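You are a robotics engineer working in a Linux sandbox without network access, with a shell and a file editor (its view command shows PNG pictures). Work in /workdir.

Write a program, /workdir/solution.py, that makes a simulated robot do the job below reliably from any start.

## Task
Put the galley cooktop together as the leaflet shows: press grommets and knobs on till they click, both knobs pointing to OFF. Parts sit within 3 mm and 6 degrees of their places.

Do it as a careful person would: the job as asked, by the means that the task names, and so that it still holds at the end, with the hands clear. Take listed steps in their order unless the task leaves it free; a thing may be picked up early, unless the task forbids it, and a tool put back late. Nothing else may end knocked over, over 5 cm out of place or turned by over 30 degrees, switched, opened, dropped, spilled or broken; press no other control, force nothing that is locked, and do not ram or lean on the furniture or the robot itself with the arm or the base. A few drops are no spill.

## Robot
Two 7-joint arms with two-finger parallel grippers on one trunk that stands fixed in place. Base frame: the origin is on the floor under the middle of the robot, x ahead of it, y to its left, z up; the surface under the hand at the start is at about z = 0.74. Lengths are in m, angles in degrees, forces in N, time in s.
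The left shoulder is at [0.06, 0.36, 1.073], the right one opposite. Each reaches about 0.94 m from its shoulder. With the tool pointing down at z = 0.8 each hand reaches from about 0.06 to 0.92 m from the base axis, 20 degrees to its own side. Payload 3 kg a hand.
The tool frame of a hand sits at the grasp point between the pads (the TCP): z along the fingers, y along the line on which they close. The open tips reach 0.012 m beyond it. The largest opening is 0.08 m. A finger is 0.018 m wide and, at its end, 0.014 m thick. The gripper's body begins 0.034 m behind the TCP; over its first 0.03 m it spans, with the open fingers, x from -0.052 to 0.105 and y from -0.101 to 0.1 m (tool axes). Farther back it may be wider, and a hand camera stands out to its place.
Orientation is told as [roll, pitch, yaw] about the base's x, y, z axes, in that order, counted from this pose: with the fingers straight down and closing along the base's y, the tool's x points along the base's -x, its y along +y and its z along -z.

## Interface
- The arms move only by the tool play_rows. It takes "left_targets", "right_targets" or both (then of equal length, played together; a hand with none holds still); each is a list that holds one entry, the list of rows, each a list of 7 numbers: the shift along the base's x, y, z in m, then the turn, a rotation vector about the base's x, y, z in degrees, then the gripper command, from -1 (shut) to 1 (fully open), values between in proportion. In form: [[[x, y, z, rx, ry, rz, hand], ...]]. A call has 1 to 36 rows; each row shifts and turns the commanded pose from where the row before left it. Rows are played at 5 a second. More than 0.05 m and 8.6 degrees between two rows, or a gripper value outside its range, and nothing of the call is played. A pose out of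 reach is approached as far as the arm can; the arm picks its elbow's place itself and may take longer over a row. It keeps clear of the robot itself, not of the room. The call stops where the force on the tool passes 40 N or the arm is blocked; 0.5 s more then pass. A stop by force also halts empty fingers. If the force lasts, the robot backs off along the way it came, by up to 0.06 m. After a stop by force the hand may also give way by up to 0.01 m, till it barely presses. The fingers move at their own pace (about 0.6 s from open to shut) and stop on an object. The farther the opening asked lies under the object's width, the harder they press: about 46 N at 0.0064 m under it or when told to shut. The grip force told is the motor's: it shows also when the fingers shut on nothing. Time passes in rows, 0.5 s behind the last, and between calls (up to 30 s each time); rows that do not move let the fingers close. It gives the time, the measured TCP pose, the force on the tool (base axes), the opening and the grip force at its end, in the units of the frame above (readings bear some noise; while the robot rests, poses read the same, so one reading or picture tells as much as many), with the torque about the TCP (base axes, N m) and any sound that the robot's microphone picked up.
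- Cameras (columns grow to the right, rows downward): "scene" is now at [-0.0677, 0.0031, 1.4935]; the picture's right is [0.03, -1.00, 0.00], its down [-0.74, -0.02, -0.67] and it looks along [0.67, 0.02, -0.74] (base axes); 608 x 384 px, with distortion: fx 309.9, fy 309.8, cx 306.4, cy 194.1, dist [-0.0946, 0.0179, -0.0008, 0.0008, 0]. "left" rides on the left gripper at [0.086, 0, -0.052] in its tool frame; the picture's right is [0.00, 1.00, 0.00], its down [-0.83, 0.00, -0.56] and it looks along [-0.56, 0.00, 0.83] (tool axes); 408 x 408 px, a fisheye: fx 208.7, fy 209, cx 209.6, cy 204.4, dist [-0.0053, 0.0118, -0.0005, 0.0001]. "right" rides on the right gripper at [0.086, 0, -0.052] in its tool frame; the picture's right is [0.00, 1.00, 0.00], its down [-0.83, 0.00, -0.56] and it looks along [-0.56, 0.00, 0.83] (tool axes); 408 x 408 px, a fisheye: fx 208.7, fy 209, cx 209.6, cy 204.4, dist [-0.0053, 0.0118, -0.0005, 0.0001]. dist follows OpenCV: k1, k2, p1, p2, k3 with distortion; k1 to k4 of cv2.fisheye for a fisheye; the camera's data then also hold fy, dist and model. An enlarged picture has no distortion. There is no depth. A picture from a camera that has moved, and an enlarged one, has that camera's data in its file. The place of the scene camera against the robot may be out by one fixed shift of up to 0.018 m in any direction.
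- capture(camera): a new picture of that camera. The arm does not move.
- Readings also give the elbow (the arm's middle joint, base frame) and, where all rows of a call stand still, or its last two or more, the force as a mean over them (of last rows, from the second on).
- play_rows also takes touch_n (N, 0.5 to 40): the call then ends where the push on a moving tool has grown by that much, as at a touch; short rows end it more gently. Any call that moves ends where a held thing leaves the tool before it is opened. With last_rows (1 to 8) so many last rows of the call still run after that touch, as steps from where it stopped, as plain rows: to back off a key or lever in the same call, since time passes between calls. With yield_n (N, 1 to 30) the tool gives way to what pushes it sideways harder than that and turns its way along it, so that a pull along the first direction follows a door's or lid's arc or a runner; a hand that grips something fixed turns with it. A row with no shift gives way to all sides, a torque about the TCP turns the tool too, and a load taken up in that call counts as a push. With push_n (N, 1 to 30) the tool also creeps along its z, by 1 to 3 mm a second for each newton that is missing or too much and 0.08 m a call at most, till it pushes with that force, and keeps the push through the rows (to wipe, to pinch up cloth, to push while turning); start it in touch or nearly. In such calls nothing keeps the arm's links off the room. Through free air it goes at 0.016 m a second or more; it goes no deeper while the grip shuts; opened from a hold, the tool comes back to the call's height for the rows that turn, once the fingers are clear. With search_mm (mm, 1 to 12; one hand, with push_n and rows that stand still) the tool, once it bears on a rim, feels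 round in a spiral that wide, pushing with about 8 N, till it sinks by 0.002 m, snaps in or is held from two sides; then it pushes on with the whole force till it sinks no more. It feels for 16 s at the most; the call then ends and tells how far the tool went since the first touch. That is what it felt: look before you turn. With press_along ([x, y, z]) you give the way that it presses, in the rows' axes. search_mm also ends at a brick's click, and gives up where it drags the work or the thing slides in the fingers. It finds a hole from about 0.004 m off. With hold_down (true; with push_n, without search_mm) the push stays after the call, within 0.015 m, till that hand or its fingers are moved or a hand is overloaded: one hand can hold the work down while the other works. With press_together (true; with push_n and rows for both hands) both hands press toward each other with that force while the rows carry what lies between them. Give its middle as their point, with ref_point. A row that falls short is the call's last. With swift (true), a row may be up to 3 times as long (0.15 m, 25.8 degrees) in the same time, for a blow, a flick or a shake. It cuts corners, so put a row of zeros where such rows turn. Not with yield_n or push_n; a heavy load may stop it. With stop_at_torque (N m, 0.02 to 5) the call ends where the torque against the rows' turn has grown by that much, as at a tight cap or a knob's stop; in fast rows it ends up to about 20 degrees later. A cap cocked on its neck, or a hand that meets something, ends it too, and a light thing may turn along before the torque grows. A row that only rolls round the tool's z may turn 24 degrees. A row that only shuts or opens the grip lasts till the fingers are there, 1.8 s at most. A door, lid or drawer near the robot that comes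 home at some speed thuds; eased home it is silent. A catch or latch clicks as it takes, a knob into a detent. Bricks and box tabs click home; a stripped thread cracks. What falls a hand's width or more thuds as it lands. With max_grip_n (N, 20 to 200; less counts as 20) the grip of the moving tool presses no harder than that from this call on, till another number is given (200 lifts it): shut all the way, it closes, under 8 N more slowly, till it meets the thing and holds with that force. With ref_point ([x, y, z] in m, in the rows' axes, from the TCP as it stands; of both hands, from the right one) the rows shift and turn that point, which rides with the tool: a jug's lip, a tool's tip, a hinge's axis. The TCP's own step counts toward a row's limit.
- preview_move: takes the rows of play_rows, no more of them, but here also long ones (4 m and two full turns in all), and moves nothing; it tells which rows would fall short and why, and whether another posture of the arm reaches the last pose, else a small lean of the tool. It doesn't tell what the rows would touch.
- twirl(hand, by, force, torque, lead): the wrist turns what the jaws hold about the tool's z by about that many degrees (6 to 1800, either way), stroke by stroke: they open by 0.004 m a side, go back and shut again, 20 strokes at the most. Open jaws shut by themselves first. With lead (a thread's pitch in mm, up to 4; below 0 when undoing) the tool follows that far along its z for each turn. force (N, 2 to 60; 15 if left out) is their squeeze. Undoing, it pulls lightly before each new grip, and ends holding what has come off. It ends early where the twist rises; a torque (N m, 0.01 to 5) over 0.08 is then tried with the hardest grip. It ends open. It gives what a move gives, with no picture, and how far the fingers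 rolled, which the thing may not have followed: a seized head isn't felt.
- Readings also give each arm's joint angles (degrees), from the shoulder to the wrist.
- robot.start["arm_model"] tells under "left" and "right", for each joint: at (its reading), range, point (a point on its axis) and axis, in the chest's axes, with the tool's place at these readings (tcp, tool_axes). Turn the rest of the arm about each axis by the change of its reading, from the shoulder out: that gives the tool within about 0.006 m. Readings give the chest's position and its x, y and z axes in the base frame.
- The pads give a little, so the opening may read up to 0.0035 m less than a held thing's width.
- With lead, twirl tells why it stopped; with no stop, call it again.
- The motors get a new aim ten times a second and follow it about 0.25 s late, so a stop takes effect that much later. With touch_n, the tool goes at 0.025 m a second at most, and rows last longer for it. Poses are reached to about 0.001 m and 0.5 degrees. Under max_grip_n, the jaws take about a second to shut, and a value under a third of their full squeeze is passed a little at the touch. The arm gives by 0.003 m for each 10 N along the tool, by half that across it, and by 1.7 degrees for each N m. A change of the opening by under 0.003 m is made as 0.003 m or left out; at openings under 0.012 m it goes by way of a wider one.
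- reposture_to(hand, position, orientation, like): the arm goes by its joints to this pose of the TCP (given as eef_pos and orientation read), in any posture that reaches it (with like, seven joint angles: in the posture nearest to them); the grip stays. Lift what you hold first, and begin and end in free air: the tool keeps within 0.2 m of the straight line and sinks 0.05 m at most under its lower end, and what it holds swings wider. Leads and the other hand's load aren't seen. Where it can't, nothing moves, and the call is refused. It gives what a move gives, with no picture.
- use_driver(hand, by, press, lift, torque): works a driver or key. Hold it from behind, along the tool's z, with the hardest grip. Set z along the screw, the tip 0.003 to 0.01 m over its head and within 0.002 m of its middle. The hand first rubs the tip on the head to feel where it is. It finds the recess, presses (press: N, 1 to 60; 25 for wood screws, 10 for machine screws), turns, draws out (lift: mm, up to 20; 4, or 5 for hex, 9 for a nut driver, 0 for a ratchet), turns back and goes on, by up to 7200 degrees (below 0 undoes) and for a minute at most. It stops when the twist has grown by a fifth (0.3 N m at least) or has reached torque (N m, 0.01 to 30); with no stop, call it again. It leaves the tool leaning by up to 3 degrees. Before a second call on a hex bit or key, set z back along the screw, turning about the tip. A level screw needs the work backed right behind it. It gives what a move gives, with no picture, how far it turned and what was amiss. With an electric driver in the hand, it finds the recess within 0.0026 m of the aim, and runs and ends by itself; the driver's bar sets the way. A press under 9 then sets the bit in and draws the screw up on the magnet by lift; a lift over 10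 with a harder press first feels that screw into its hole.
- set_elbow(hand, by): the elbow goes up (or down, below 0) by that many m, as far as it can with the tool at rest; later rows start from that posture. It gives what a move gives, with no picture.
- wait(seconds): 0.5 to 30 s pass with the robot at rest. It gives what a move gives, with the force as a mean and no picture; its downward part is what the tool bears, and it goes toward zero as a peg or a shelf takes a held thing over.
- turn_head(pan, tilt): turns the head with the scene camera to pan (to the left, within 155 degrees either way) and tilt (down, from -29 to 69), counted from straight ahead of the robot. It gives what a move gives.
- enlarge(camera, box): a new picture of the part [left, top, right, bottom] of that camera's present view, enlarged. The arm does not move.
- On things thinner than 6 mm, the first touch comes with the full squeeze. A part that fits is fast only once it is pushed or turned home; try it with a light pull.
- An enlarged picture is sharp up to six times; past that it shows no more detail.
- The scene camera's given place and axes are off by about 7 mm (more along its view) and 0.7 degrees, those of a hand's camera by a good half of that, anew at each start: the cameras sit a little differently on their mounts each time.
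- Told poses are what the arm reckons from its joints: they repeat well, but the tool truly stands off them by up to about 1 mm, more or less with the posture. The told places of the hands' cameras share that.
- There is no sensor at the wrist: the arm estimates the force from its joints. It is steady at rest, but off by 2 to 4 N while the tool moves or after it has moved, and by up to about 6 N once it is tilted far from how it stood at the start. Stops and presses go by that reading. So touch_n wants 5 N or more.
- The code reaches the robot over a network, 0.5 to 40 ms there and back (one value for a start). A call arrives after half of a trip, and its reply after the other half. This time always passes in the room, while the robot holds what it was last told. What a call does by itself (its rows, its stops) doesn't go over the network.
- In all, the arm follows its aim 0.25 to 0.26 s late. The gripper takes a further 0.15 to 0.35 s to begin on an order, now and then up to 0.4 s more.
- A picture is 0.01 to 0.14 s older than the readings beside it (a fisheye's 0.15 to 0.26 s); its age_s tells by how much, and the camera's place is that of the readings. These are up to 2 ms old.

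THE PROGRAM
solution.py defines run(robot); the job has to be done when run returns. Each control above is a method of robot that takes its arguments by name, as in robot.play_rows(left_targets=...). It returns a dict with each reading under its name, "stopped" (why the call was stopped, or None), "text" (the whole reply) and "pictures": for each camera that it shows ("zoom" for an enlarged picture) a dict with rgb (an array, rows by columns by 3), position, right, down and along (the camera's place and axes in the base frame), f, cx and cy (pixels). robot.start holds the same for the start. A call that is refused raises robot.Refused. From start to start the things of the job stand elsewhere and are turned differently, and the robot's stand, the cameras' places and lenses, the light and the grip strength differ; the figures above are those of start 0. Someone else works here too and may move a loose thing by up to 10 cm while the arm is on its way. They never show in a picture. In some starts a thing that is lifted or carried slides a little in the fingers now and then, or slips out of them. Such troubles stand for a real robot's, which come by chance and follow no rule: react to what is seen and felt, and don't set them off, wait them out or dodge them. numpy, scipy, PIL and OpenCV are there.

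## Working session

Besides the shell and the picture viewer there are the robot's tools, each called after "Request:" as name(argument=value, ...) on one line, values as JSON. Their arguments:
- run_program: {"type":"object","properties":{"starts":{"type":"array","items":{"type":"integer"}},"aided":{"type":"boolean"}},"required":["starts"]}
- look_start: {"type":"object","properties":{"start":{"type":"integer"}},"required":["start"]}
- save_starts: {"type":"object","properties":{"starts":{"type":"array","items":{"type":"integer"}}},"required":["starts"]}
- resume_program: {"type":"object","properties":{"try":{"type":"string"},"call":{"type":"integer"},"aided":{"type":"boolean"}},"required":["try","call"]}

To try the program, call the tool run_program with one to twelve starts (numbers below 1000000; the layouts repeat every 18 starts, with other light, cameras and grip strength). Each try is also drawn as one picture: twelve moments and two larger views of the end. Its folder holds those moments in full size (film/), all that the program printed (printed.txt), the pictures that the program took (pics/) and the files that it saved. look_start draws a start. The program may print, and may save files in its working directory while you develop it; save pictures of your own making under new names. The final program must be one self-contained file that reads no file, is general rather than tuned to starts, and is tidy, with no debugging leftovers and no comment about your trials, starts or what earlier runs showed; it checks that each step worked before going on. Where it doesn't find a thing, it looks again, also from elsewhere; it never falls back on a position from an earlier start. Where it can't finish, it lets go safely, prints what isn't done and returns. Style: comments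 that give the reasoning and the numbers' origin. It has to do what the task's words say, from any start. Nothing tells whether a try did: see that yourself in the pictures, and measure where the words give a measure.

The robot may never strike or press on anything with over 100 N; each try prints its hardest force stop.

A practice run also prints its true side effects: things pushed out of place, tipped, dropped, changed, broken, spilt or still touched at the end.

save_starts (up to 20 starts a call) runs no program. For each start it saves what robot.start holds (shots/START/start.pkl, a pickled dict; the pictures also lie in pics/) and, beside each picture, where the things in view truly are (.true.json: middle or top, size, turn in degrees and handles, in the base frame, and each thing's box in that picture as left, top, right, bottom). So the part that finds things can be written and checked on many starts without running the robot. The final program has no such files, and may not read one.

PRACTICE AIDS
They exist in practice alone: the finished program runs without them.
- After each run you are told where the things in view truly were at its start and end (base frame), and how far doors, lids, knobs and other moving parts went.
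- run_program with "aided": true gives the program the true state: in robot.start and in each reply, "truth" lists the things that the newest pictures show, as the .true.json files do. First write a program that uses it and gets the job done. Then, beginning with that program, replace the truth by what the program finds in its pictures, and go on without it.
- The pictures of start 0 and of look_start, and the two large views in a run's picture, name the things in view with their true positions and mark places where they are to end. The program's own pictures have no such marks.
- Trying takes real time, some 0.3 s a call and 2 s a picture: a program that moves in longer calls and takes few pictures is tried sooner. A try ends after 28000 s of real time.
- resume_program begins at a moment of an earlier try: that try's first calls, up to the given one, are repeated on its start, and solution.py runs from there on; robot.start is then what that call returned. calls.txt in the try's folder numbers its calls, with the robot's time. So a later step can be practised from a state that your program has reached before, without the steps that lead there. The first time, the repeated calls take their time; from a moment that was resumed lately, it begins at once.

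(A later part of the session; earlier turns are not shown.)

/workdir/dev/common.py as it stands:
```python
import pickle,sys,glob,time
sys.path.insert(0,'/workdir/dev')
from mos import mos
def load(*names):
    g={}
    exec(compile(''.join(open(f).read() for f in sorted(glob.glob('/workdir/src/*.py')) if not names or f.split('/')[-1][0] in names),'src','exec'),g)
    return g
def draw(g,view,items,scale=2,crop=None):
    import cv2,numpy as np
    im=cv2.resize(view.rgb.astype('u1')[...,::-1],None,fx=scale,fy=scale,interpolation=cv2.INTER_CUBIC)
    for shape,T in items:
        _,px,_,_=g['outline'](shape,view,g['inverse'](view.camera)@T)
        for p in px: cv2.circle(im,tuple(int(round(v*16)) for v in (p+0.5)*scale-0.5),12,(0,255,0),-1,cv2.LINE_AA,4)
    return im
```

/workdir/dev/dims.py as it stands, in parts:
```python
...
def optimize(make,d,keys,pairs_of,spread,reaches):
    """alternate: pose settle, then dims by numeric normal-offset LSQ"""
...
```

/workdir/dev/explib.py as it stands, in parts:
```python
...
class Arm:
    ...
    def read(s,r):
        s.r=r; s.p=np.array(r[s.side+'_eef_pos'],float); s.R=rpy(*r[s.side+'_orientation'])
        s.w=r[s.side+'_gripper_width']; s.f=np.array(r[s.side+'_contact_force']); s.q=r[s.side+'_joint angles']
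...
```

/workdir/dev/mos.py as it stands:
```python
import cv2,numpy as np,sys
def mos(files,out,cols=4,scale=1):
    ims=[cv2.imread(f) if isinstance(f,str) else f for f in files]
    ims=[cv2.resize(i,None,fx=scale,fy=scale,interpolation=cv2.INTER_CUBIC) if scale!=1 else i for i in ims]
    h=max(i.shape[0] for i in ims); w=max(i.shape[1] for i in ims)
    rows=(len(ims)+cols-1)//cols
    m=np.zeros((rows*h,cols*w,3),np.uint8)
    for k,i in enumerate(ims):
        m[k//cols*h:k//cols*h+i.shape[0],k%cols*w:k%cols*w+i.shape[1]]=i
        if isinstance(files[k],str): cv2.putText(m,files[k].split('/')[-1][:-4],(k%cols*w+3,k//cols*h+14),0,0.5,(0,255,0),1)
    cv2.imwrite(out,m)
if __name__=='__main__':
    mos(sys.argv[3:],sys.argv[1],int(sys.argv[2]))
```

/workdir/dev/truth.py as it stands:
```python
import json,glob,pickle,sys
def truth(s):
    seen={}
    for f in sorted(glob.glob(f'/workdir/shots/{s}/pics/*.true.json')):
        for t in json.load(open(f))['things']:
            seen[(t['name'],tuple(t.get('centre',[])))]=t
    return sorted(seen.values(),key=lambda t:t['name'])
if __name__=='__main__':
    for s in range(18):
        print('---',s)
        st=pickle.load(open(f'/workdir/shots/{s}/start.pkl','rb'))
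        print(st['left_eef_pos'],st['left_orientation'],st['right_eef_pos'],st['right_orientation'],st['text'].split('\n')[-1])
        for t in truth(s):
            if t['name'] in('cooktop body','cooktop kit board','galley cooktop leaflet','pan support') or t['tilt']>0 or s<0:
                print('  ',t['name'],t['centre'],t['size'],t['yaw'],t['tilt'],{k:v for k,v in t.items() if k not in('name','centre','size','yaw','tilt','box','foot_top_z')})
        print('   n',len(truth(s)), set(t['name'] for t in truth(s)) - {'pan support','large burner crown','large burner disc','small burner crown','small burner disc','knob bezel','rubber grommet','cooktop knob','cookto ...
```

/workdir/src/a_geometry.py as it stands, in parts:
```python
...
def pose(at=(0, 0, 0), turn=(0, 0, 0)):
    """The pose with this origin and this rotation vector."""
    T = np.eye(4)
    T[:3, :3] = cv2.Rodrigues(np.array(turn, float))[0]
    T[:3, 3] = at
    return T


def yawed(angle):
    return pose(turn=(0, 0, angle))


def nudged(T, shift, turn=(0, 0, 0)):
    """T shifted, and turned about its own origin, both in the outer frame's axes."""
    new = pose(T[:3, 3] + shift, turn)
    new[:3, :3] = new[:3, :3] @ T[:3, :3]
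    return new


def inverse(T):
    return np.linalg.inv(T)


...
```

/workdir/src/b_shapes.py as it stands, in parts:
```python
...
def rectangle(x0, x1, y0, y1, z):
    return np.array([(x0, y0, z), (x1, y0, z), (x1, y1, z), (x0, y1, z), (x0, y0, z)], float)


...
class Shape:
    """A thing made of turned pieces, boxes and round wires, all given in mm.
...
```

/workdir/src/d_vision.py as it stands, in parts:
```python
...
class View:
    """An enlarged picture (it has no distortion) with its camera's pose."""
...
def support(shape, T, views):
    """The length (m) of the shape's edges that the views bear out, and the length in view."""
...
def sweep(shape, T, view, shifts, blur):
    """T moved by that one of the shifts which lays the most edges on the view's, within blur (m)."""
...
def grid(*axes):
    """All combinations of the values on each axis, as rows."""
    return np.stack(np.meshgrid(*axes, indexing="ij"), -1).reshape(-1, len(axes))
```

View /workdir/dev/m.png

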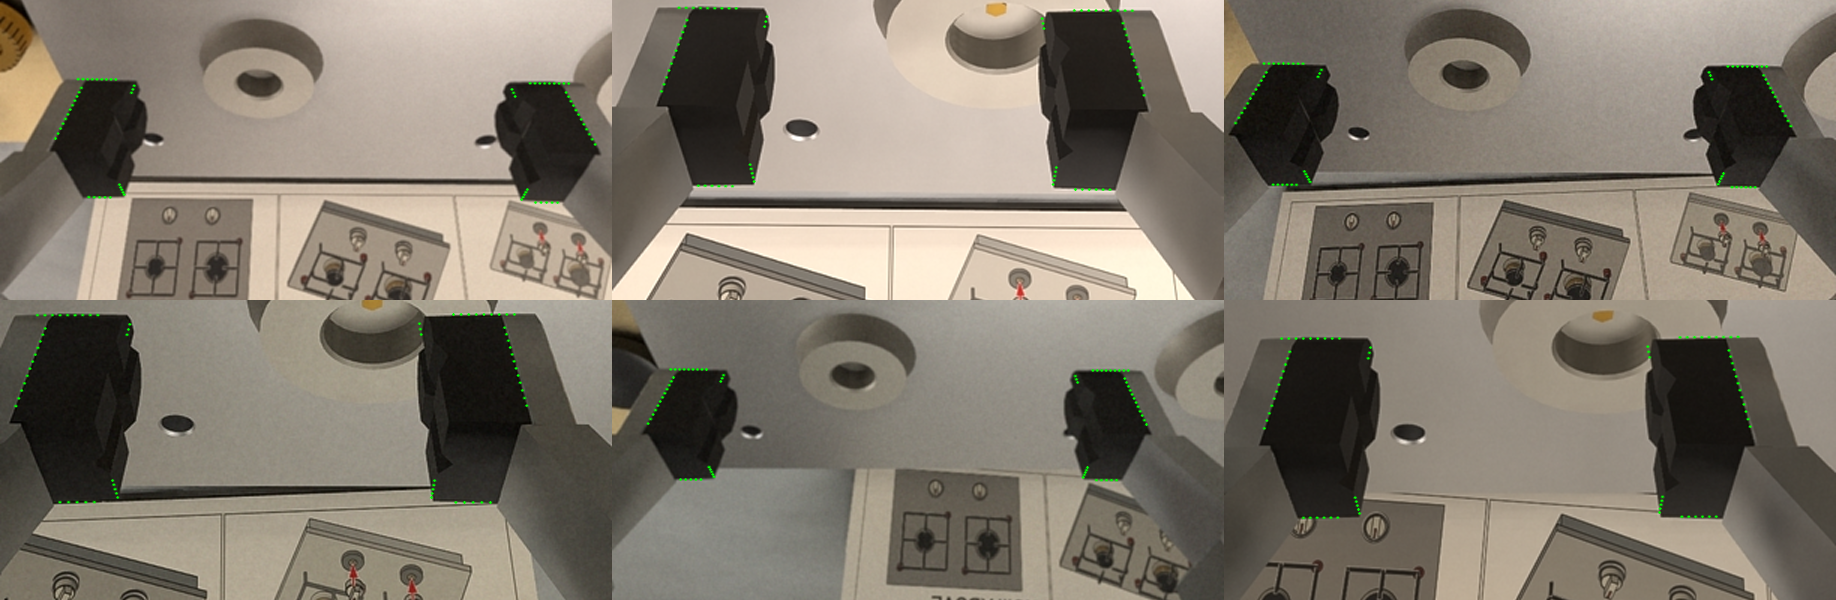

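```bash
cd /workdir/dev; cat > parts.py <<'EOF'
from dims import *
np.set_printoptions(suppress=True,precision=2,linewidth=200)
m=pose((0,0,-.001),(-.007,-.004,-.006))
def V(n): return View(pickle.load(open('/workdir/runs/'+n+'.pkl','rb')),m)
def P(c,h,yaw=0,tilt=0): return pose(c)@yawed(yaw*DEG)@pose(turn=(0,tilt*DEG,0))@pose((0,0,-h/2000))
def box_lines(x,y,z0,z1): return [rectangle(-x,x,-y,y,z1)]+[[(a*x,b*y,z0),(a*x,b*y,z1)] for a in(1,-1) for b in(1,-1)]
def grommet(d): return Shape(.7,[(0,0,[(0,d['r0']),(d['c'],d['r1']),(d['z'],d['r1']),(d['z']+.01,8.5),(18,8.5)],[(9,d['b']),(18-d['bc'],d['b']),(18,d['b1'])])])
def crown(R,r): return lambda d: Shape(1.5,[(0,0,[(0,r-1),(1,r),(d['z'],r),(d['z']+.01,R),(21,R)],[(d['f'],d['b']),(21-d['c'],d['b']),(21,d['b']+d['c'])])])
def disc(R,r): return lambda d: Shape(1.5,[(0,0,[(0,r-1),(1,r),(d['z'],r),(d['z']+.01,R),(d['t'],R),(15,0)],None)])
def bezel(d): return Shape(1.5,[(0,0,[(0,22),(8-d['c'],22),(8,22-d['cr'])],[(0,d['b']),(8,d['b'])])])
def knob(d): return Shape(1,[(0,0,[(0,17),(d['z'],d['r']),(d['z']+d['c'],d['r']-d['c'])],None)],boxes=[((-d['x'],-d['y'],d['z']),(d['x'],d['y'],d['t']))],lines=box_lines(d['x'],d['y'],d['z']+1,d['t'])+[rectangle(d['s0'],d['s1'],-d['sw'],d['sw'],26)])
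def sup(d):
    F=57.5; W=[]
    for k in range(4):
        c,s=np.cos(k*np.pi/2),np.sin(k*np.pi/2); r=lambda x,y,z:(c*x-s*y,s*x+c*y,z)
        W+=[(r(F,F,0),r(F,F,d['pt']),d['r']),(r(F,-F+3,d['fz']),r(F,F-3,d['fz']),d['r']),(r(F,0,d['fz']+3),r(F,0,d['tz']-5),d['r']),(r(F-5,0,d['tz']),r(d['e'],0,d['tz']),d['r'])]
    return Shape(2,wires=W,lines=[[(d['e'],-1,d['tz']+2),(d['e'],1,d['tz']+2)]])
jobs=[('grommet',grommet,dict(r0=3.8,c=1.2,r1=4.5,z=8,b=3.3,bc=2,b1=5),[('004_start3/gup',P((.333,-.389,.758),18)),('004_start3/gside',None)]),
('scrown',crown(22,8.5),dict(z=9,f=14,b=13,c=1),[('004_start3/scrown',P((.512,-.2,.7595),21)),('008_start3/c_after',P((.4885,-.061,.8185),21))]),
('lcrown',crown(29,12.5),dict(z=9,f=14,b=17.5,c=1),[('004_start3/lcrown',P((.593,-.284,.7595),21))]),
('sdisc',disc(22,12.5),dict(z=6,t=13),[('004_start3/sdisc',P((.475,-.295,.7565),15)),('008_start3/d_after',P((.492,-.052,.821),15))]),
('bezel',bezel,dict(c=1,cr=1,b=8.4),[('004_start3/bezel',P((.405,-.29,.753),8)),('008_start3/b_after',P((.374,-.03,.801),8))]),
('knob',knob,dict(z=11,r=17,c=1,x=15.5,y=5.3,t=25.6,s0=4,s1=14.5,sw=1.3),[('004_start3/knob',P((.335,-.29,.762),26,-35)),('008_start3/k_pre',P((.335,-.29,.762),26,-35)),('008_start3/k_after',P((.374,-.03,.819),26,0))]),
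('sup',sup,dict(pt=24,fz=22,tz=44.5,e=18,r=2.5),[('004_start3/sup',P((.554,.402,.7725),47,88)),('008_start3/s_after2',P((.491,-.052,.8208),47,90))])]
ims=[]
for name,make,d,L in jobs:
    if len(sys.argv)>1 and name not in sys.argv: continue
    views=[V(n) for n,_ in L]; sh=make(d); Ts=[]
    for v,(n,T) in zip(views,L):
        C=[T] if T is not None else [P((.409,-.419,.7485),18,a,90) for a in range(0,360,30)]
        best=[]
        for T in C:
            T=sweep(sh,T,v,grid(*[np.arange(-.006,.0061,.001)]*2,np.arange(-.004,.0041,.002)),.0008); T=fit(sh,T,[v],[3,3,3]+([.3,.3,3] if len(C)==1 else [1,1,15]),[3,2,2,1.5,1,1]); best.append((support(sh,T,[v])[0],T))
        Ts.append(max(best,key=lambda b:b[0])[1])
    seen=lambda x:[inverse(v.camera)@nudged(T,y[:3],y[3:]) for v,T,y in zip(views,Ts,x.reshape(-1,6))]
    print(name,end=' ')
    x=optimize(make,d,list(d),(views,seen),[.003,.003,.003,.01,.01,.05]*len(views),[3,3,2,2,1.5,1,.7] if name=='sup' else [1.5,1.5,1,1,.7,.5,.5])
    ims+=[draw(g,v,[(make(d),v.camera@T)],1) for v,T in zip(views,seen(x))]
mos(ims,'m.png',5)
EOF
python parts.py
```

```text
grommet {'r0': 3.72, 'c': 0.73, 'r1': 4.6, 'z': 7.93, 'b': 3.42, 'bc': 1.48, 'b1': 4.98} rms px 0.28
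scrown {'z': 9.01, 'f': 13.95, 'b': 12.91, 'c': 1.02} rms px 0.36
lcrown {'z': 9.09, 'f': 13.97, 'b': 17.92, 'c': 1.02} rms px 0.34
sdisc {'z': 5.76, 't': 13.17} rms px 0.29
bezel {'c': 0.92, 'cr': 1.02, 'b': 8.46} rms px 0.33
knob {'z': 11.87, 'r': 16.96, 'c': 0.98, 'x': 14.76, 'y': 5.75, 't': 26.17, 's0': 4.02, 's1': 14.67, 'sw': 1.61} rms px 0.38
sup {'pt': 24.0, 'fz': 23.44, 'tz': 42.77, 'e': 17.68, 'r': 2.82} rms px 0.34
```

View /workdir/dev/m.png

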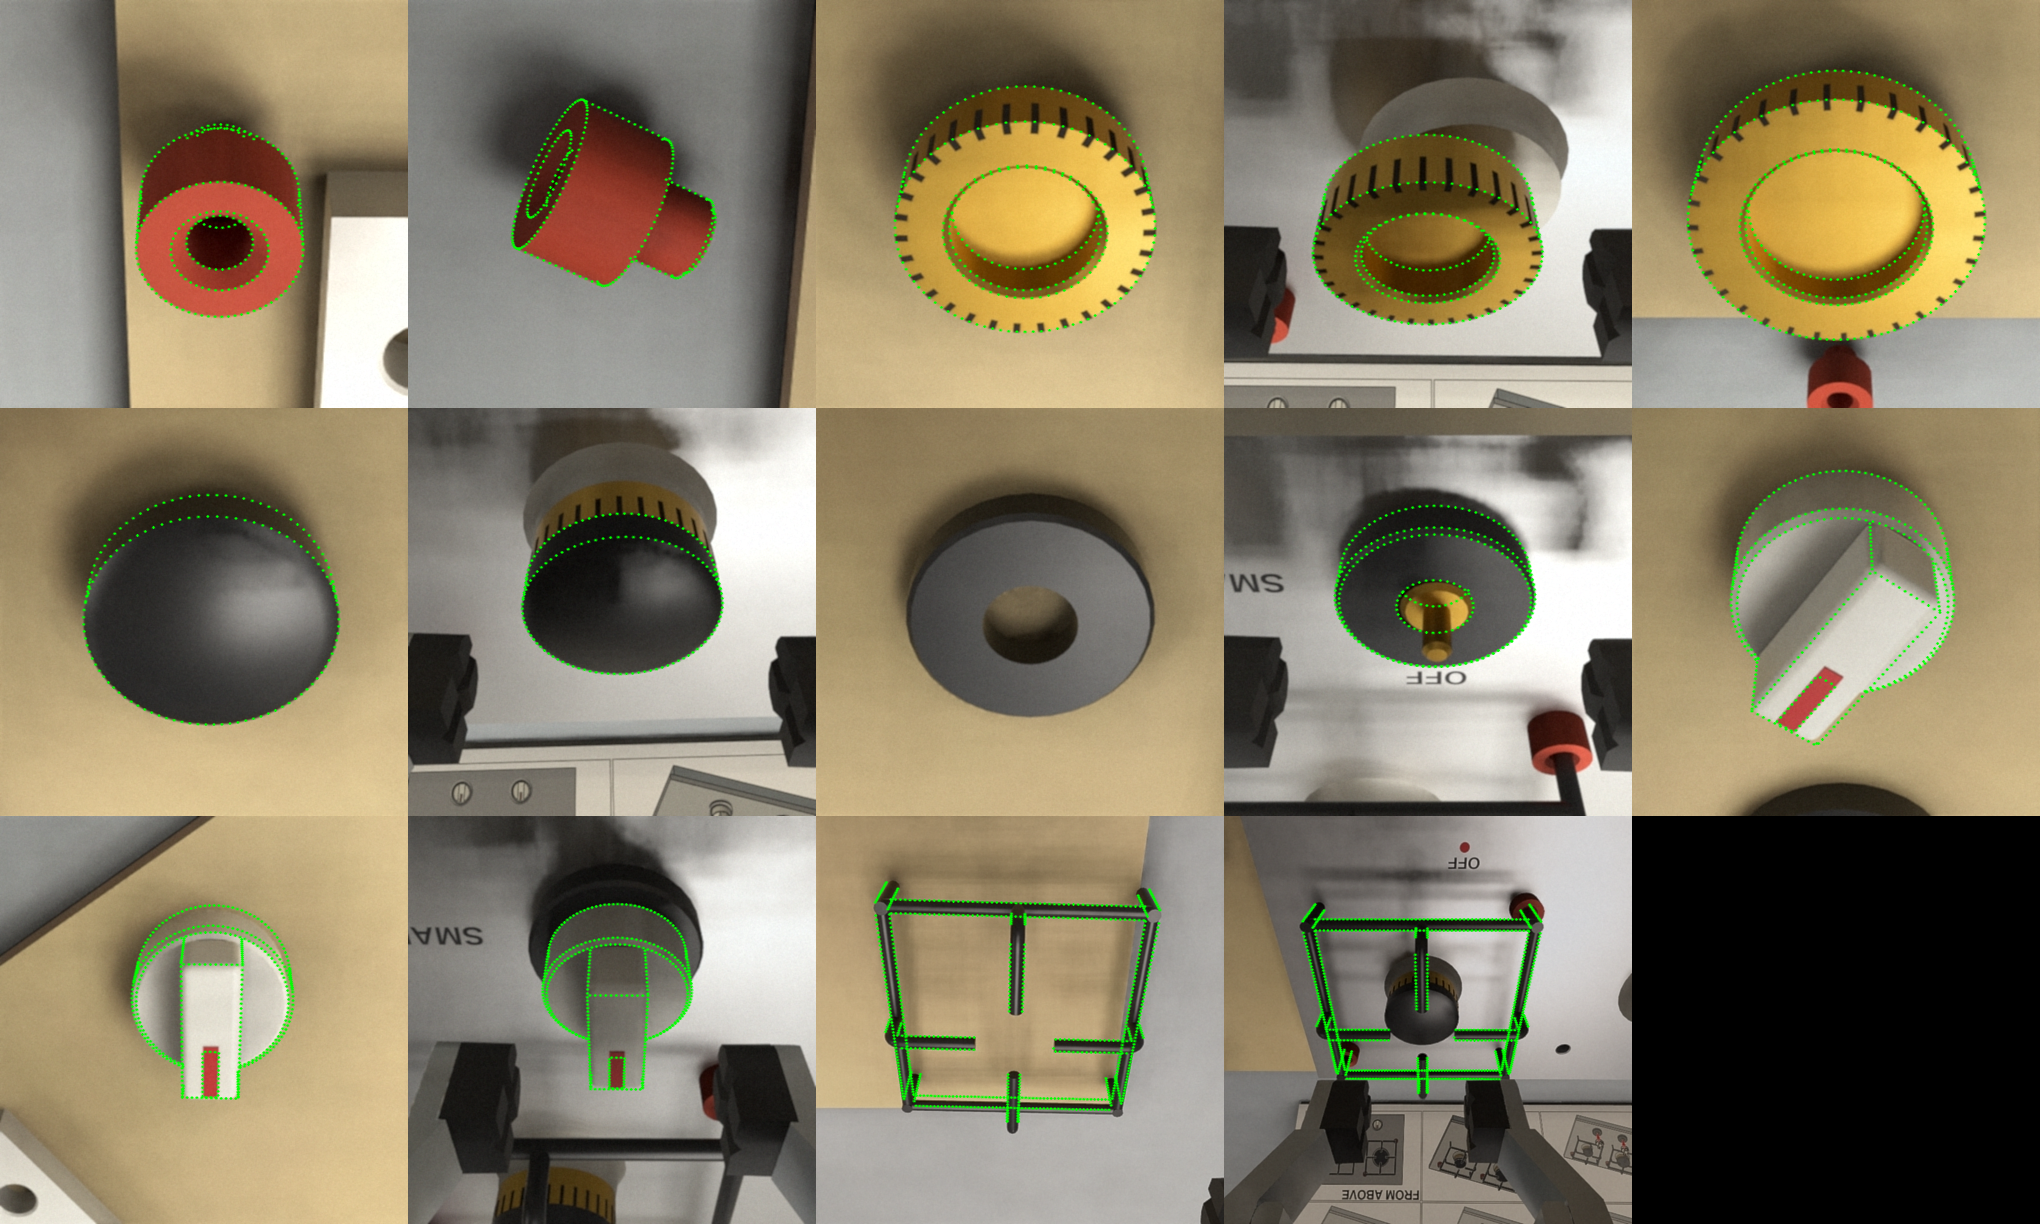

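```bash
cd /workdir/dev; python - <<'EOF'
s=open('parts.py').read()
s=s.replace("F=57.5; W=[]","F=d['F']; W=[]").replace("dict(pt=24,fz=22,tz=44.5,e=18,r=2.5)","dict(F=57.5,pt=26,fz=25,tz=44,e=18,r=2.9,rp=2.9)").replace("r(F,F,d['pt']),d['r'])","r(F,F,d['pt']),d['rp'])")
s=s.replace("T=sweep(sh,T,v,grid(*[np.arange(-.006,.0061,.001)]*2,np.arange(-.004,.0041,.002)),.0008)","T=sweep(sh,T,v,grid(*[np.arange(-.009,.0091,.001)]*2,np.arange(-.009,.0091,.001)),.0008)")
s=s.replace("v.camera@T)],1)","v.camera@T)],2.4)").replace("'m.png',5","'m.png',2").replace("[3,3,2,2,1.5,1,.7] if","[2,2,2,2,1.5,1,.7] if")
open('parts.py','w').write(s)
EOF
python parts.py sup
```

```text
sup {'F': 57.52, 'pt': 26.0, 'fz': 25.02, 'tz': 43.98, 'e': 17.68, 'r': 2.85, 'rp': 2.66} rms px 0.28
```

View /workdir/dev/m.png

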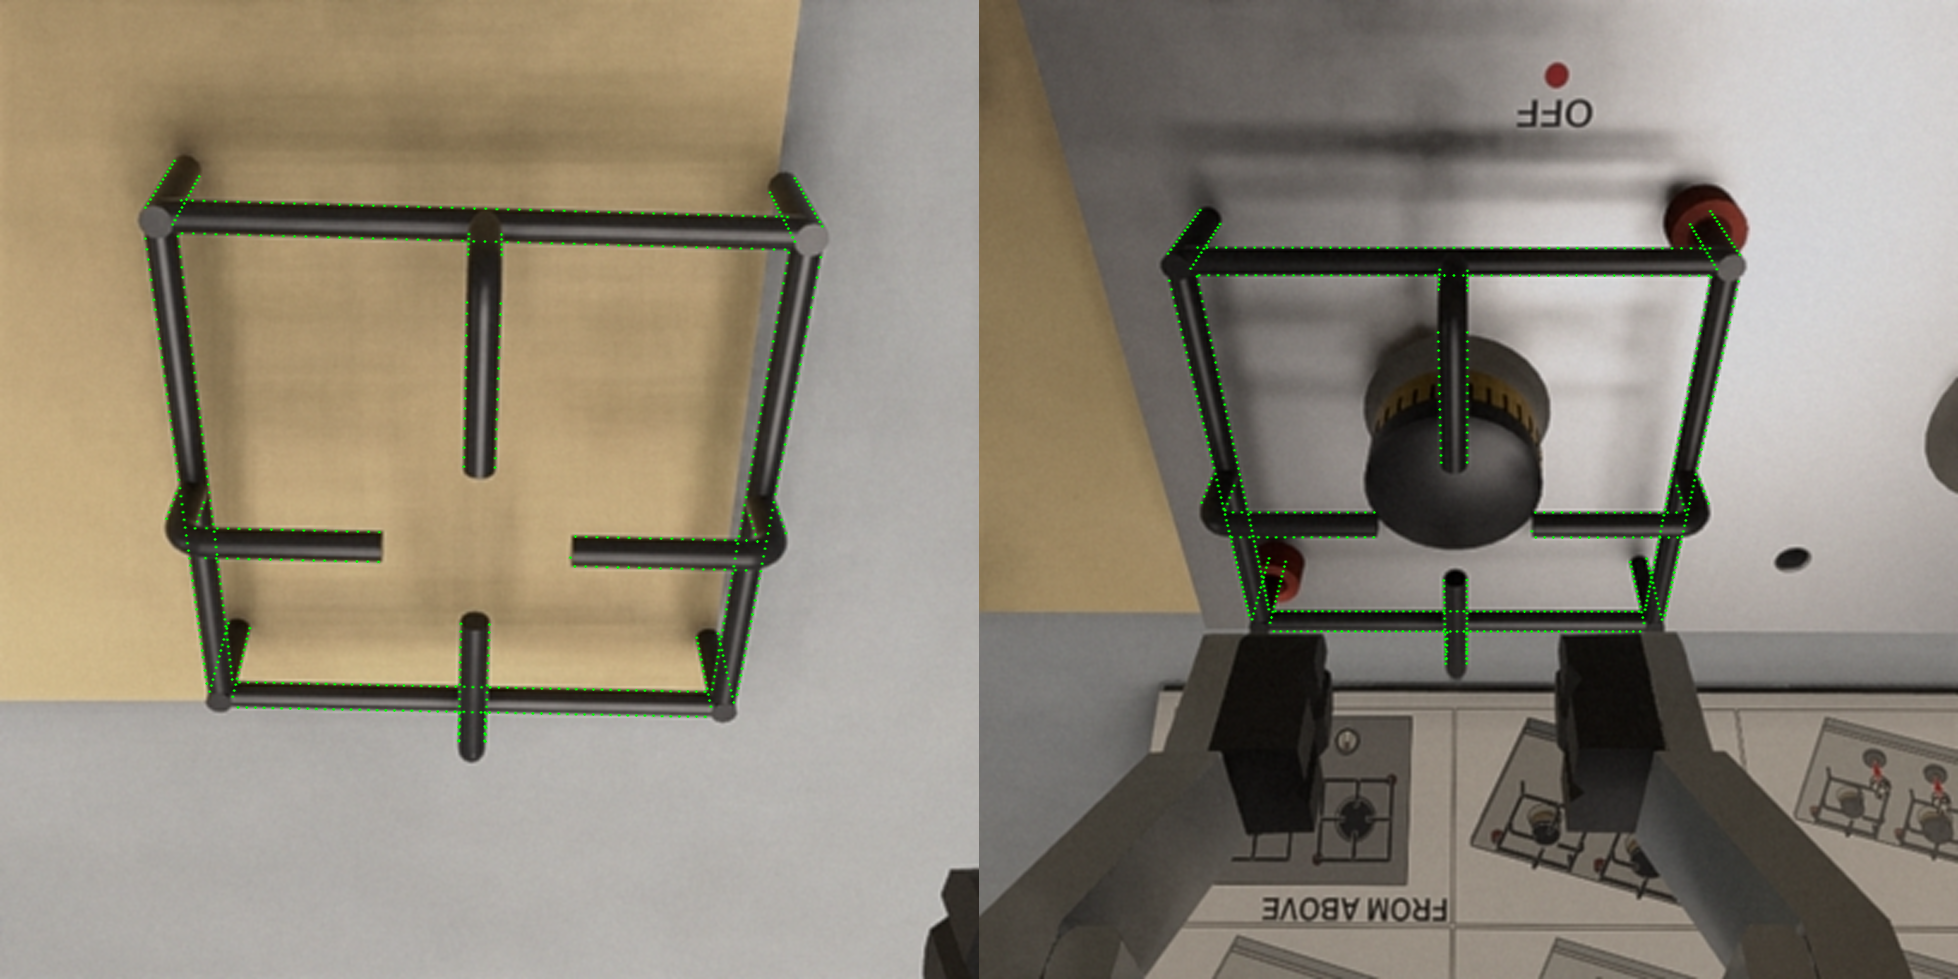

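```bash
cd /workdir/dev; python - <<'EOF'
import pickle,cv2
from mos import mos
ims=[]
for s,idx in((1,(0,3,2)),(9,(0,3,1)),(12,(0,3,5)),(17,(0,1,4))):
    d=pickle.load(open(f'../runs/007_start{s}/data.pkl','rb'))
    ims+=[d['tiles'][i]['rgb'][...,::-1] for i in idx]
mos(ims,'m.png',3)
EOF
```

```text
(no output)
```

View /workdir/dev/m.png

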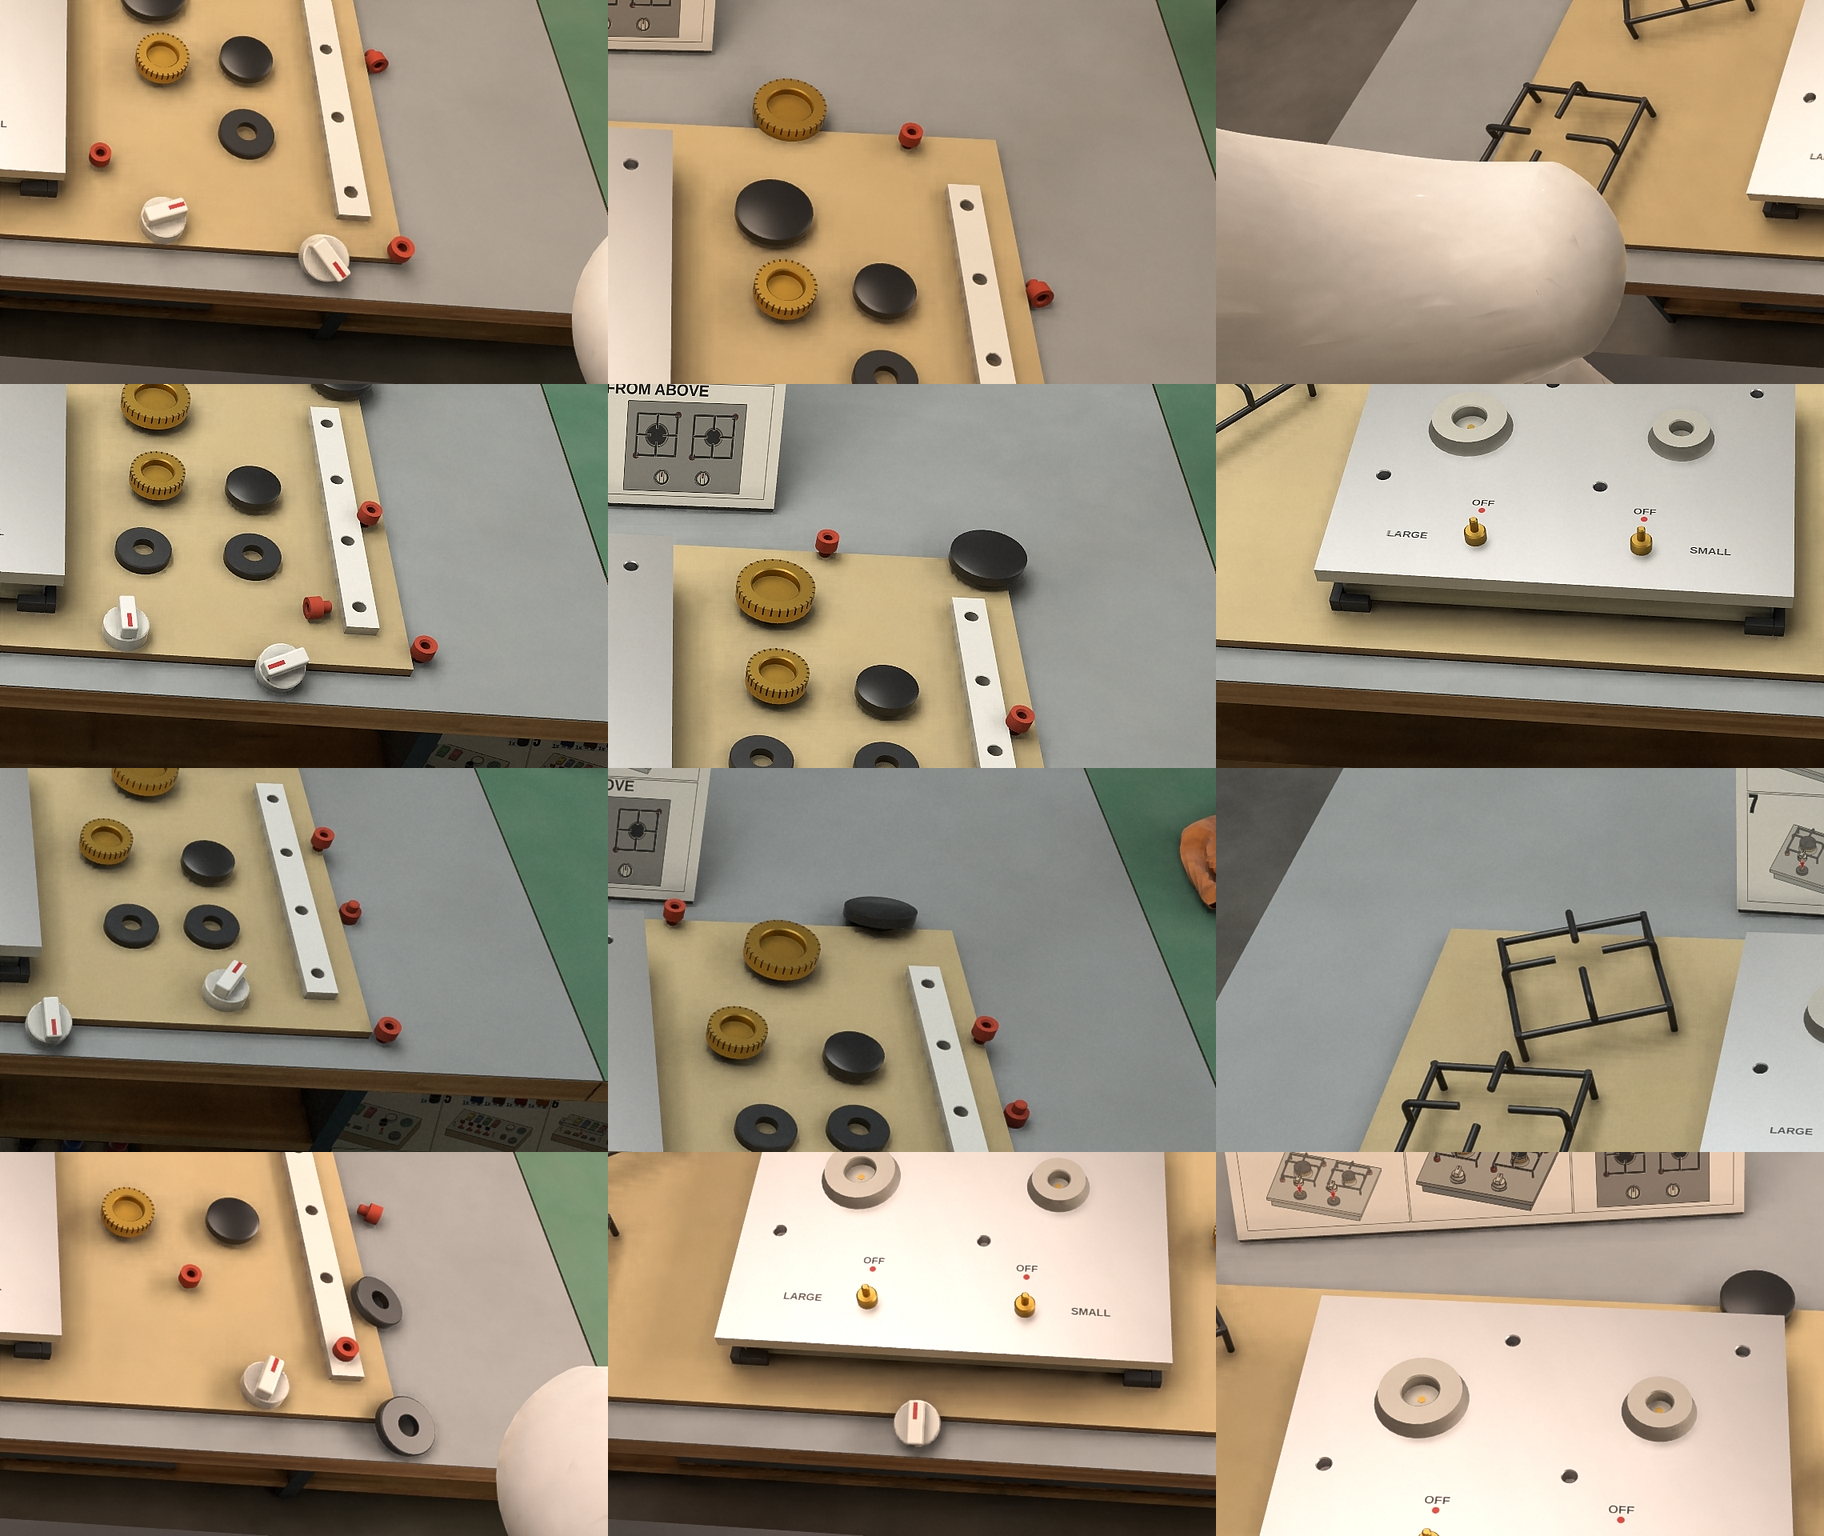

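```bash
cd /workdir/dev; cat > kit.py <<'EOF'
from dims import *
g=load('a','b','c','d'); globals().update(g)
from truth import truth
np.set_printoptions(suppress=True,precision=2,linewidth=200)
def kit(d): return Shape(6,boxes=[((-125,-170,-48),(125,170,0))],lines=[rectangle(d['x0'],d['x1'],d['y0'],d['y1'],-48),rectangle(d['r0'],d['r1'],d['s0'],d['s1'],-36)])
d=dict(x0=-155,x1=175,y0=-430,y1=430,r0=-120,r1=100,s0=-402,s1=-378)
views=[];Ts=[];ims=[];leafs=[]
for s in(1,5,9,11,12,17):
    D=pickle.load(open(f'../runs/007_start{s}/data.pkl','rb')); tr={t['name']:t for t in truth(s)}
    B=tr['cooktop body']['centre']; T0=pose((B[0],B[1],.797)); v=View(D['body'])
    T=sweep(COOKTOP,T0,v,grid(*[np.arange(-.036,.0361,.003)]*3),.002); T=fit(COOKTOP,T,[v],[10,10,10,1,1,1],[5,4,3,2,2,1.5,1,1])
    m=inverse(v.told)@T0@inverse(T)@v.told; print(s,m[:3,3]*1000,support(COOKTOP,T,[v]))
    for p in D['tiles']: views.append(View(p,m)); Ts.append(T0)
    L=tr.get('galley cooktop leaflet')
    if L: leafs.append((View(D['leaf'],m),pose((*L['centre'][:2],.74))@yawed((L['yaw']+90)*DEG)))
seen=lambda x:[inverse(v.camera)@T for v,T in zip(views,Ts)]
optimize(kit,d,list(d),(views,seen),[.001],[10,8,6,4,3,2,2])
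ims=[draw(g,views[i],[(kit(d),Ts[i])],1) for i in(0,15,23)]
def leaf(d): return Shape(8,lines=[[(d['f'],-210,1),(d['f'],210,1),(d['t'],210,264),(d['t'],-210,264),(d['f'],-210,1)]])
e=dict(f=-96,t=0)
for t0 in (-40,-20,0,20,40,60,90): print(t0,sum(support(leaf(dict(e,t=t0)),sweep(leaf(dict(e,t=t0)),T,v,grid(*[np.arange(-.006,.0061,.001)]*2,[0]),.002),[v])[0] for v,T in leafs))
ims+=[draw(g,v,[(leaf(e),T)],1) for v,T in leafs[:3]]
mos(ims,'m.png',3)
print(pickle.load(open('../shots/0/start.pkl','rb'))['arm_model'])
EOF
python kit.py | cut -c1-2500
```

```text
1 [-5.59 10.39 -9.28] (np.float64(1.9742243894059244), np.float64(2.3691925000187375))
5 [5.11 0.58 5.86] (np.float64(1.657492790552511), np.float64(2.270207310251793))
9 [-14.05   2.35  -2.89] (np.float64(1.572432284068897), np.float64(2.247254154982076))
11 [ 0.88 12.78 -8.33] (np.float64(1.9609821569331323), np.float64(2.37319640363039))
12 [ -0.96   5.62 -15.41] (np.float64(1.6837724031244017), np.float64(2.2482932592454095))
17 [ -5.24   9.02 -11.67] (np.float64(1.940385883638176), np.float64(2.374031305743812))
{'x0': -155.07, 'x1': 174.87, 'y0': -430.02, 'y1': 429.83, 'r0': -117.82, 'r1': 100.5, 's0': -405.73, 's1': -381.64} rms px 0.23
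-40 1.2691634560195122
-20 0.9394694375159013
0 1.4702860738135064
20 1.2589665659915001
40 1.9985324455929931
60 3.3372927315454852
90 1.5964581672127598
{'left': {'at': [40.49, -24.99, 7.65, 137.34, 3.48, 67.49, 46.11], 'range': [[-164.0, 164.0], [-99.0, 99.0], [-164.0, 164.0], [6.0, 174.0], [-164.0, 164.0], [-33.0, 179.0], [-209.0, 119.0]], 'point': [[0.06, 0.36, 0.0], [0.06, 0.36, 0.0], [-0.0415, 0.4467, 0.2864], [0.0077, 0.3902, 0.321], [0.272, 0.1084, 0.25], [0.272, 0.1084, 0.25], [0.333, 0.045, 0.143]], 'axis': [[0.0, 0.0, -1.0], [0.6493, 0.7605, 0.0], [0.3213, -0.2743, -0.9064], [0.7353, 0.6754, 0.0562], [-0.6406, 0.6656, 0.3829], [0.7205, 0.6934, 0.0001], [-0.0001, -0.0001, 1.0]], 'slides': [False, False, False, False, False, False, False], 'tcp': [0.333, 0.0451, 0.043], 'tool_axes': [[-1.0, -0.0002, -0.0001], [-0.0002, 1.0, 0.0001], [0.0001, 0.0001, -1.0]]}, 'right': {'at': [2.8, -15.54, 4.82, 135.15, 1.5, 60.31, 6.76], 'range': [[-164.0, 164.0], [-99.0, 99.0], [-164.0, 164.0], [6.0, 174.0], [-164.0, 164.0], [-33.0, 179.0], [-209.0, 119.0]], 'point': [[0.06, -0.36, 0.0], [0.06, -0.36, 0.0], [-0.0246, -0.3641, 0.3044], [0.0542, -0.3533, 0.3265], [0.4259, -0.3074, 0.2082], [0.4259, -0.3074, 0.2082], [0.5134, -0.2971, 0.1012]], 'axis': [[0.0, 0.0, 1.0], [-0.0489, 0.9988, 0.0], [-0.2676, -0.0131, 0.9634], [-0.1297, 0.9913, -0.0225], [0.8631, 0.1017, -0.4947], [-0.1168, 0.9932, 0.0002], [0.0006, 0.0003, -1.0]], 'slides': [False, False, False, False, False, False, False], 'tcp': [0.5134, -0.2971, 0.0012], 'tool_axes': [[-1.0, 0.0008, -0.0006], [0.0008, 1.0, 0.0003], [0.0006, 0.0003, -1.0]]}}
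```

View /workdir/dev/m.png

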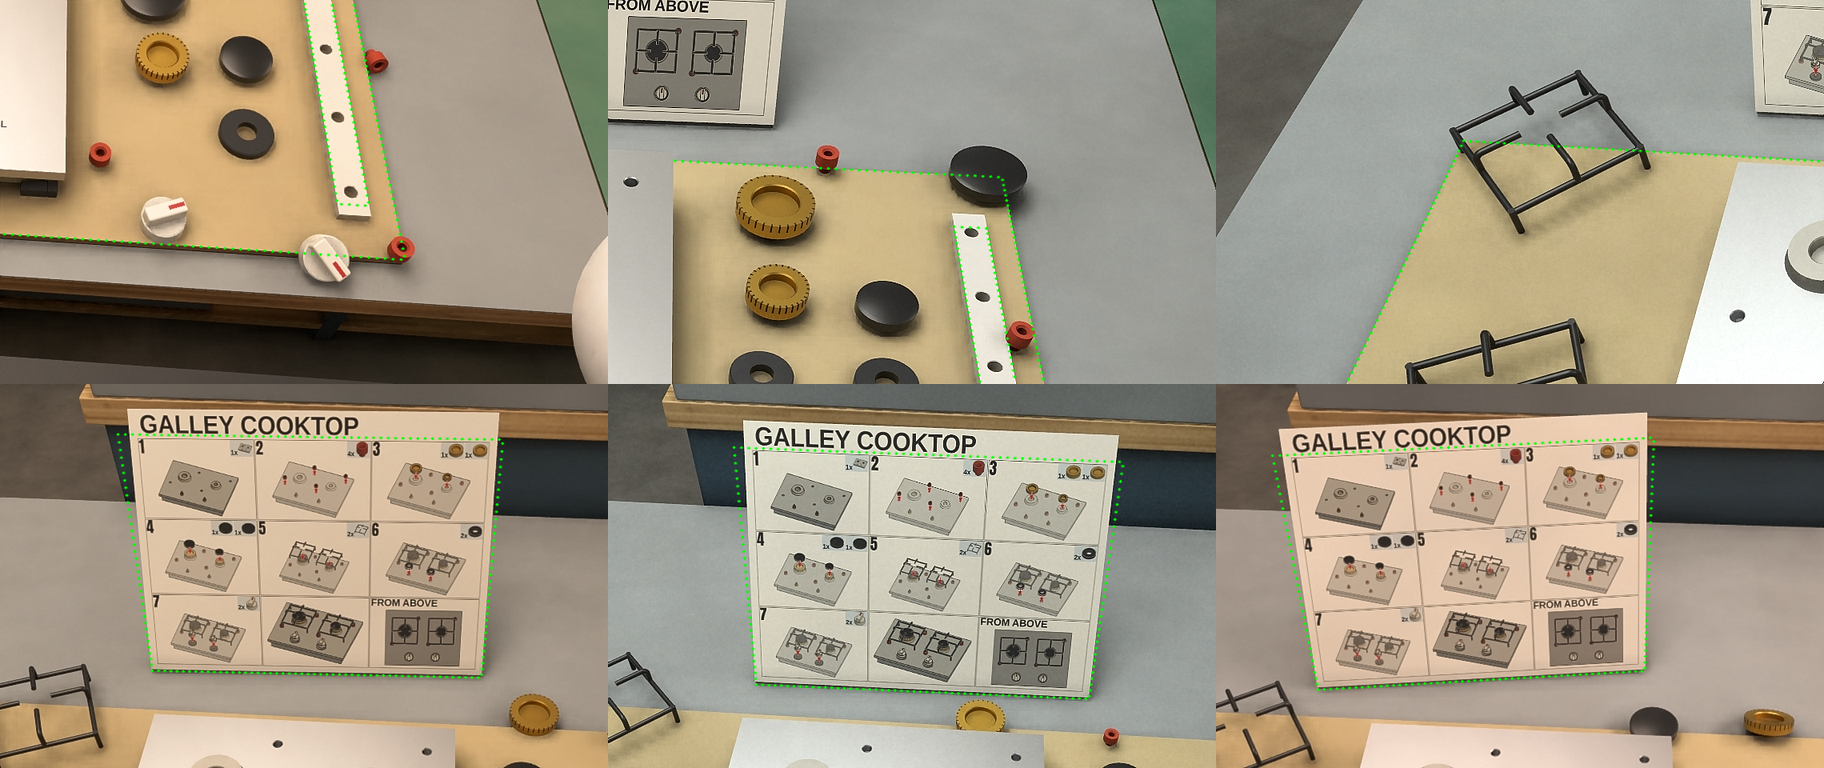

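```bash
cd /workdir/dev; python - <<'EOF'
s=open('kit.py').read()
s=s.replace("r0=-120,r1=100,s0=-402,s1=-378","r0=-125,r1=115,s0=-405,s1=-381,h=-36").replace("d['s1'],-36)","d['s1'],d['h']),[(d['r0'],d['s0'],-48),(d['r0'],d['s1'],-48)]").replace("[10,8,6,4,3,2,2]","[3,3,2,2]")
s=s[:s.index("for t0 in")]+"""
e=dict(f=-95,t=58)
vs=[v for v,_ in leafs]; Ts=[T for _,T in leafs]
optimize(leaf,e,list(e),(vs,lambda x:[inverse(v.camera)@T for v,T in zip(vs,Ts)]),[.001],[6,4,3,2,2])
ims+=[draw(g,v,[(leaf(e),T)],1) for v,T in leafs[:3]]
mos(ims,'m.png',3)
for s in range(18):
    tr={t['name']:t for t in truth(s)}; L=tr.get('galley cooktop leaflet'); B=tr['cooktop body']['centre']
    print(s,B[:2],L and (np.array(L['centre'][:2])-B[:2],L['yaw']),end='; ')
"""
open('kit.py','w').write(s)
EOF
python kit.py | tail -3
```

```text
{'x0': -155.07, 'x1': 174.87, 'y0': -430.02, 'y1': 429.83, 'r0': -125.24, 'r1': 118.88, 's0': -406.98, 's1': -382.82, 'h': -38.78} rms px 0.23
{'f': -92.12, 't': 55.57} rms px 0.41
0 [0.61, -0.02] None; 1 [0.41, 0.13] (array([0.35, 0.01]), -88.0); 2 [0.46, 0.13] (array([ 0.35, -0.04]), -83.0); 3 [0.46, 0.03] (array([ 0.33, -0.02]), -90.0); 4 [0.46, 0.03] None; 5 [0.61, 0.08] None; 6 [0.41, 0.03] None; 7 [0.51, 0.08] None; 8 [0.46, -0.02] (array([0.36, 0.02]), -91.0); 9 [0.66, 0.13] None; 10 [0.51, 0.13] None; 11 [0.41, 0.08] (array([ 0.33, -0.02]), -89.0); 12 [0.66, 0.03] None; 13 [0.56, 0.03] None; 14 [0.51, 0.13] None; 15 [0.56, 0.03] (array([ 0.33, -0.05]), -85.0); 16 [0.46, 0.03] (array([0.34, 0.03]), -86.0); 17 [0.41, 0.08] (array([0.35, 0.07]), -82.0); 
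```

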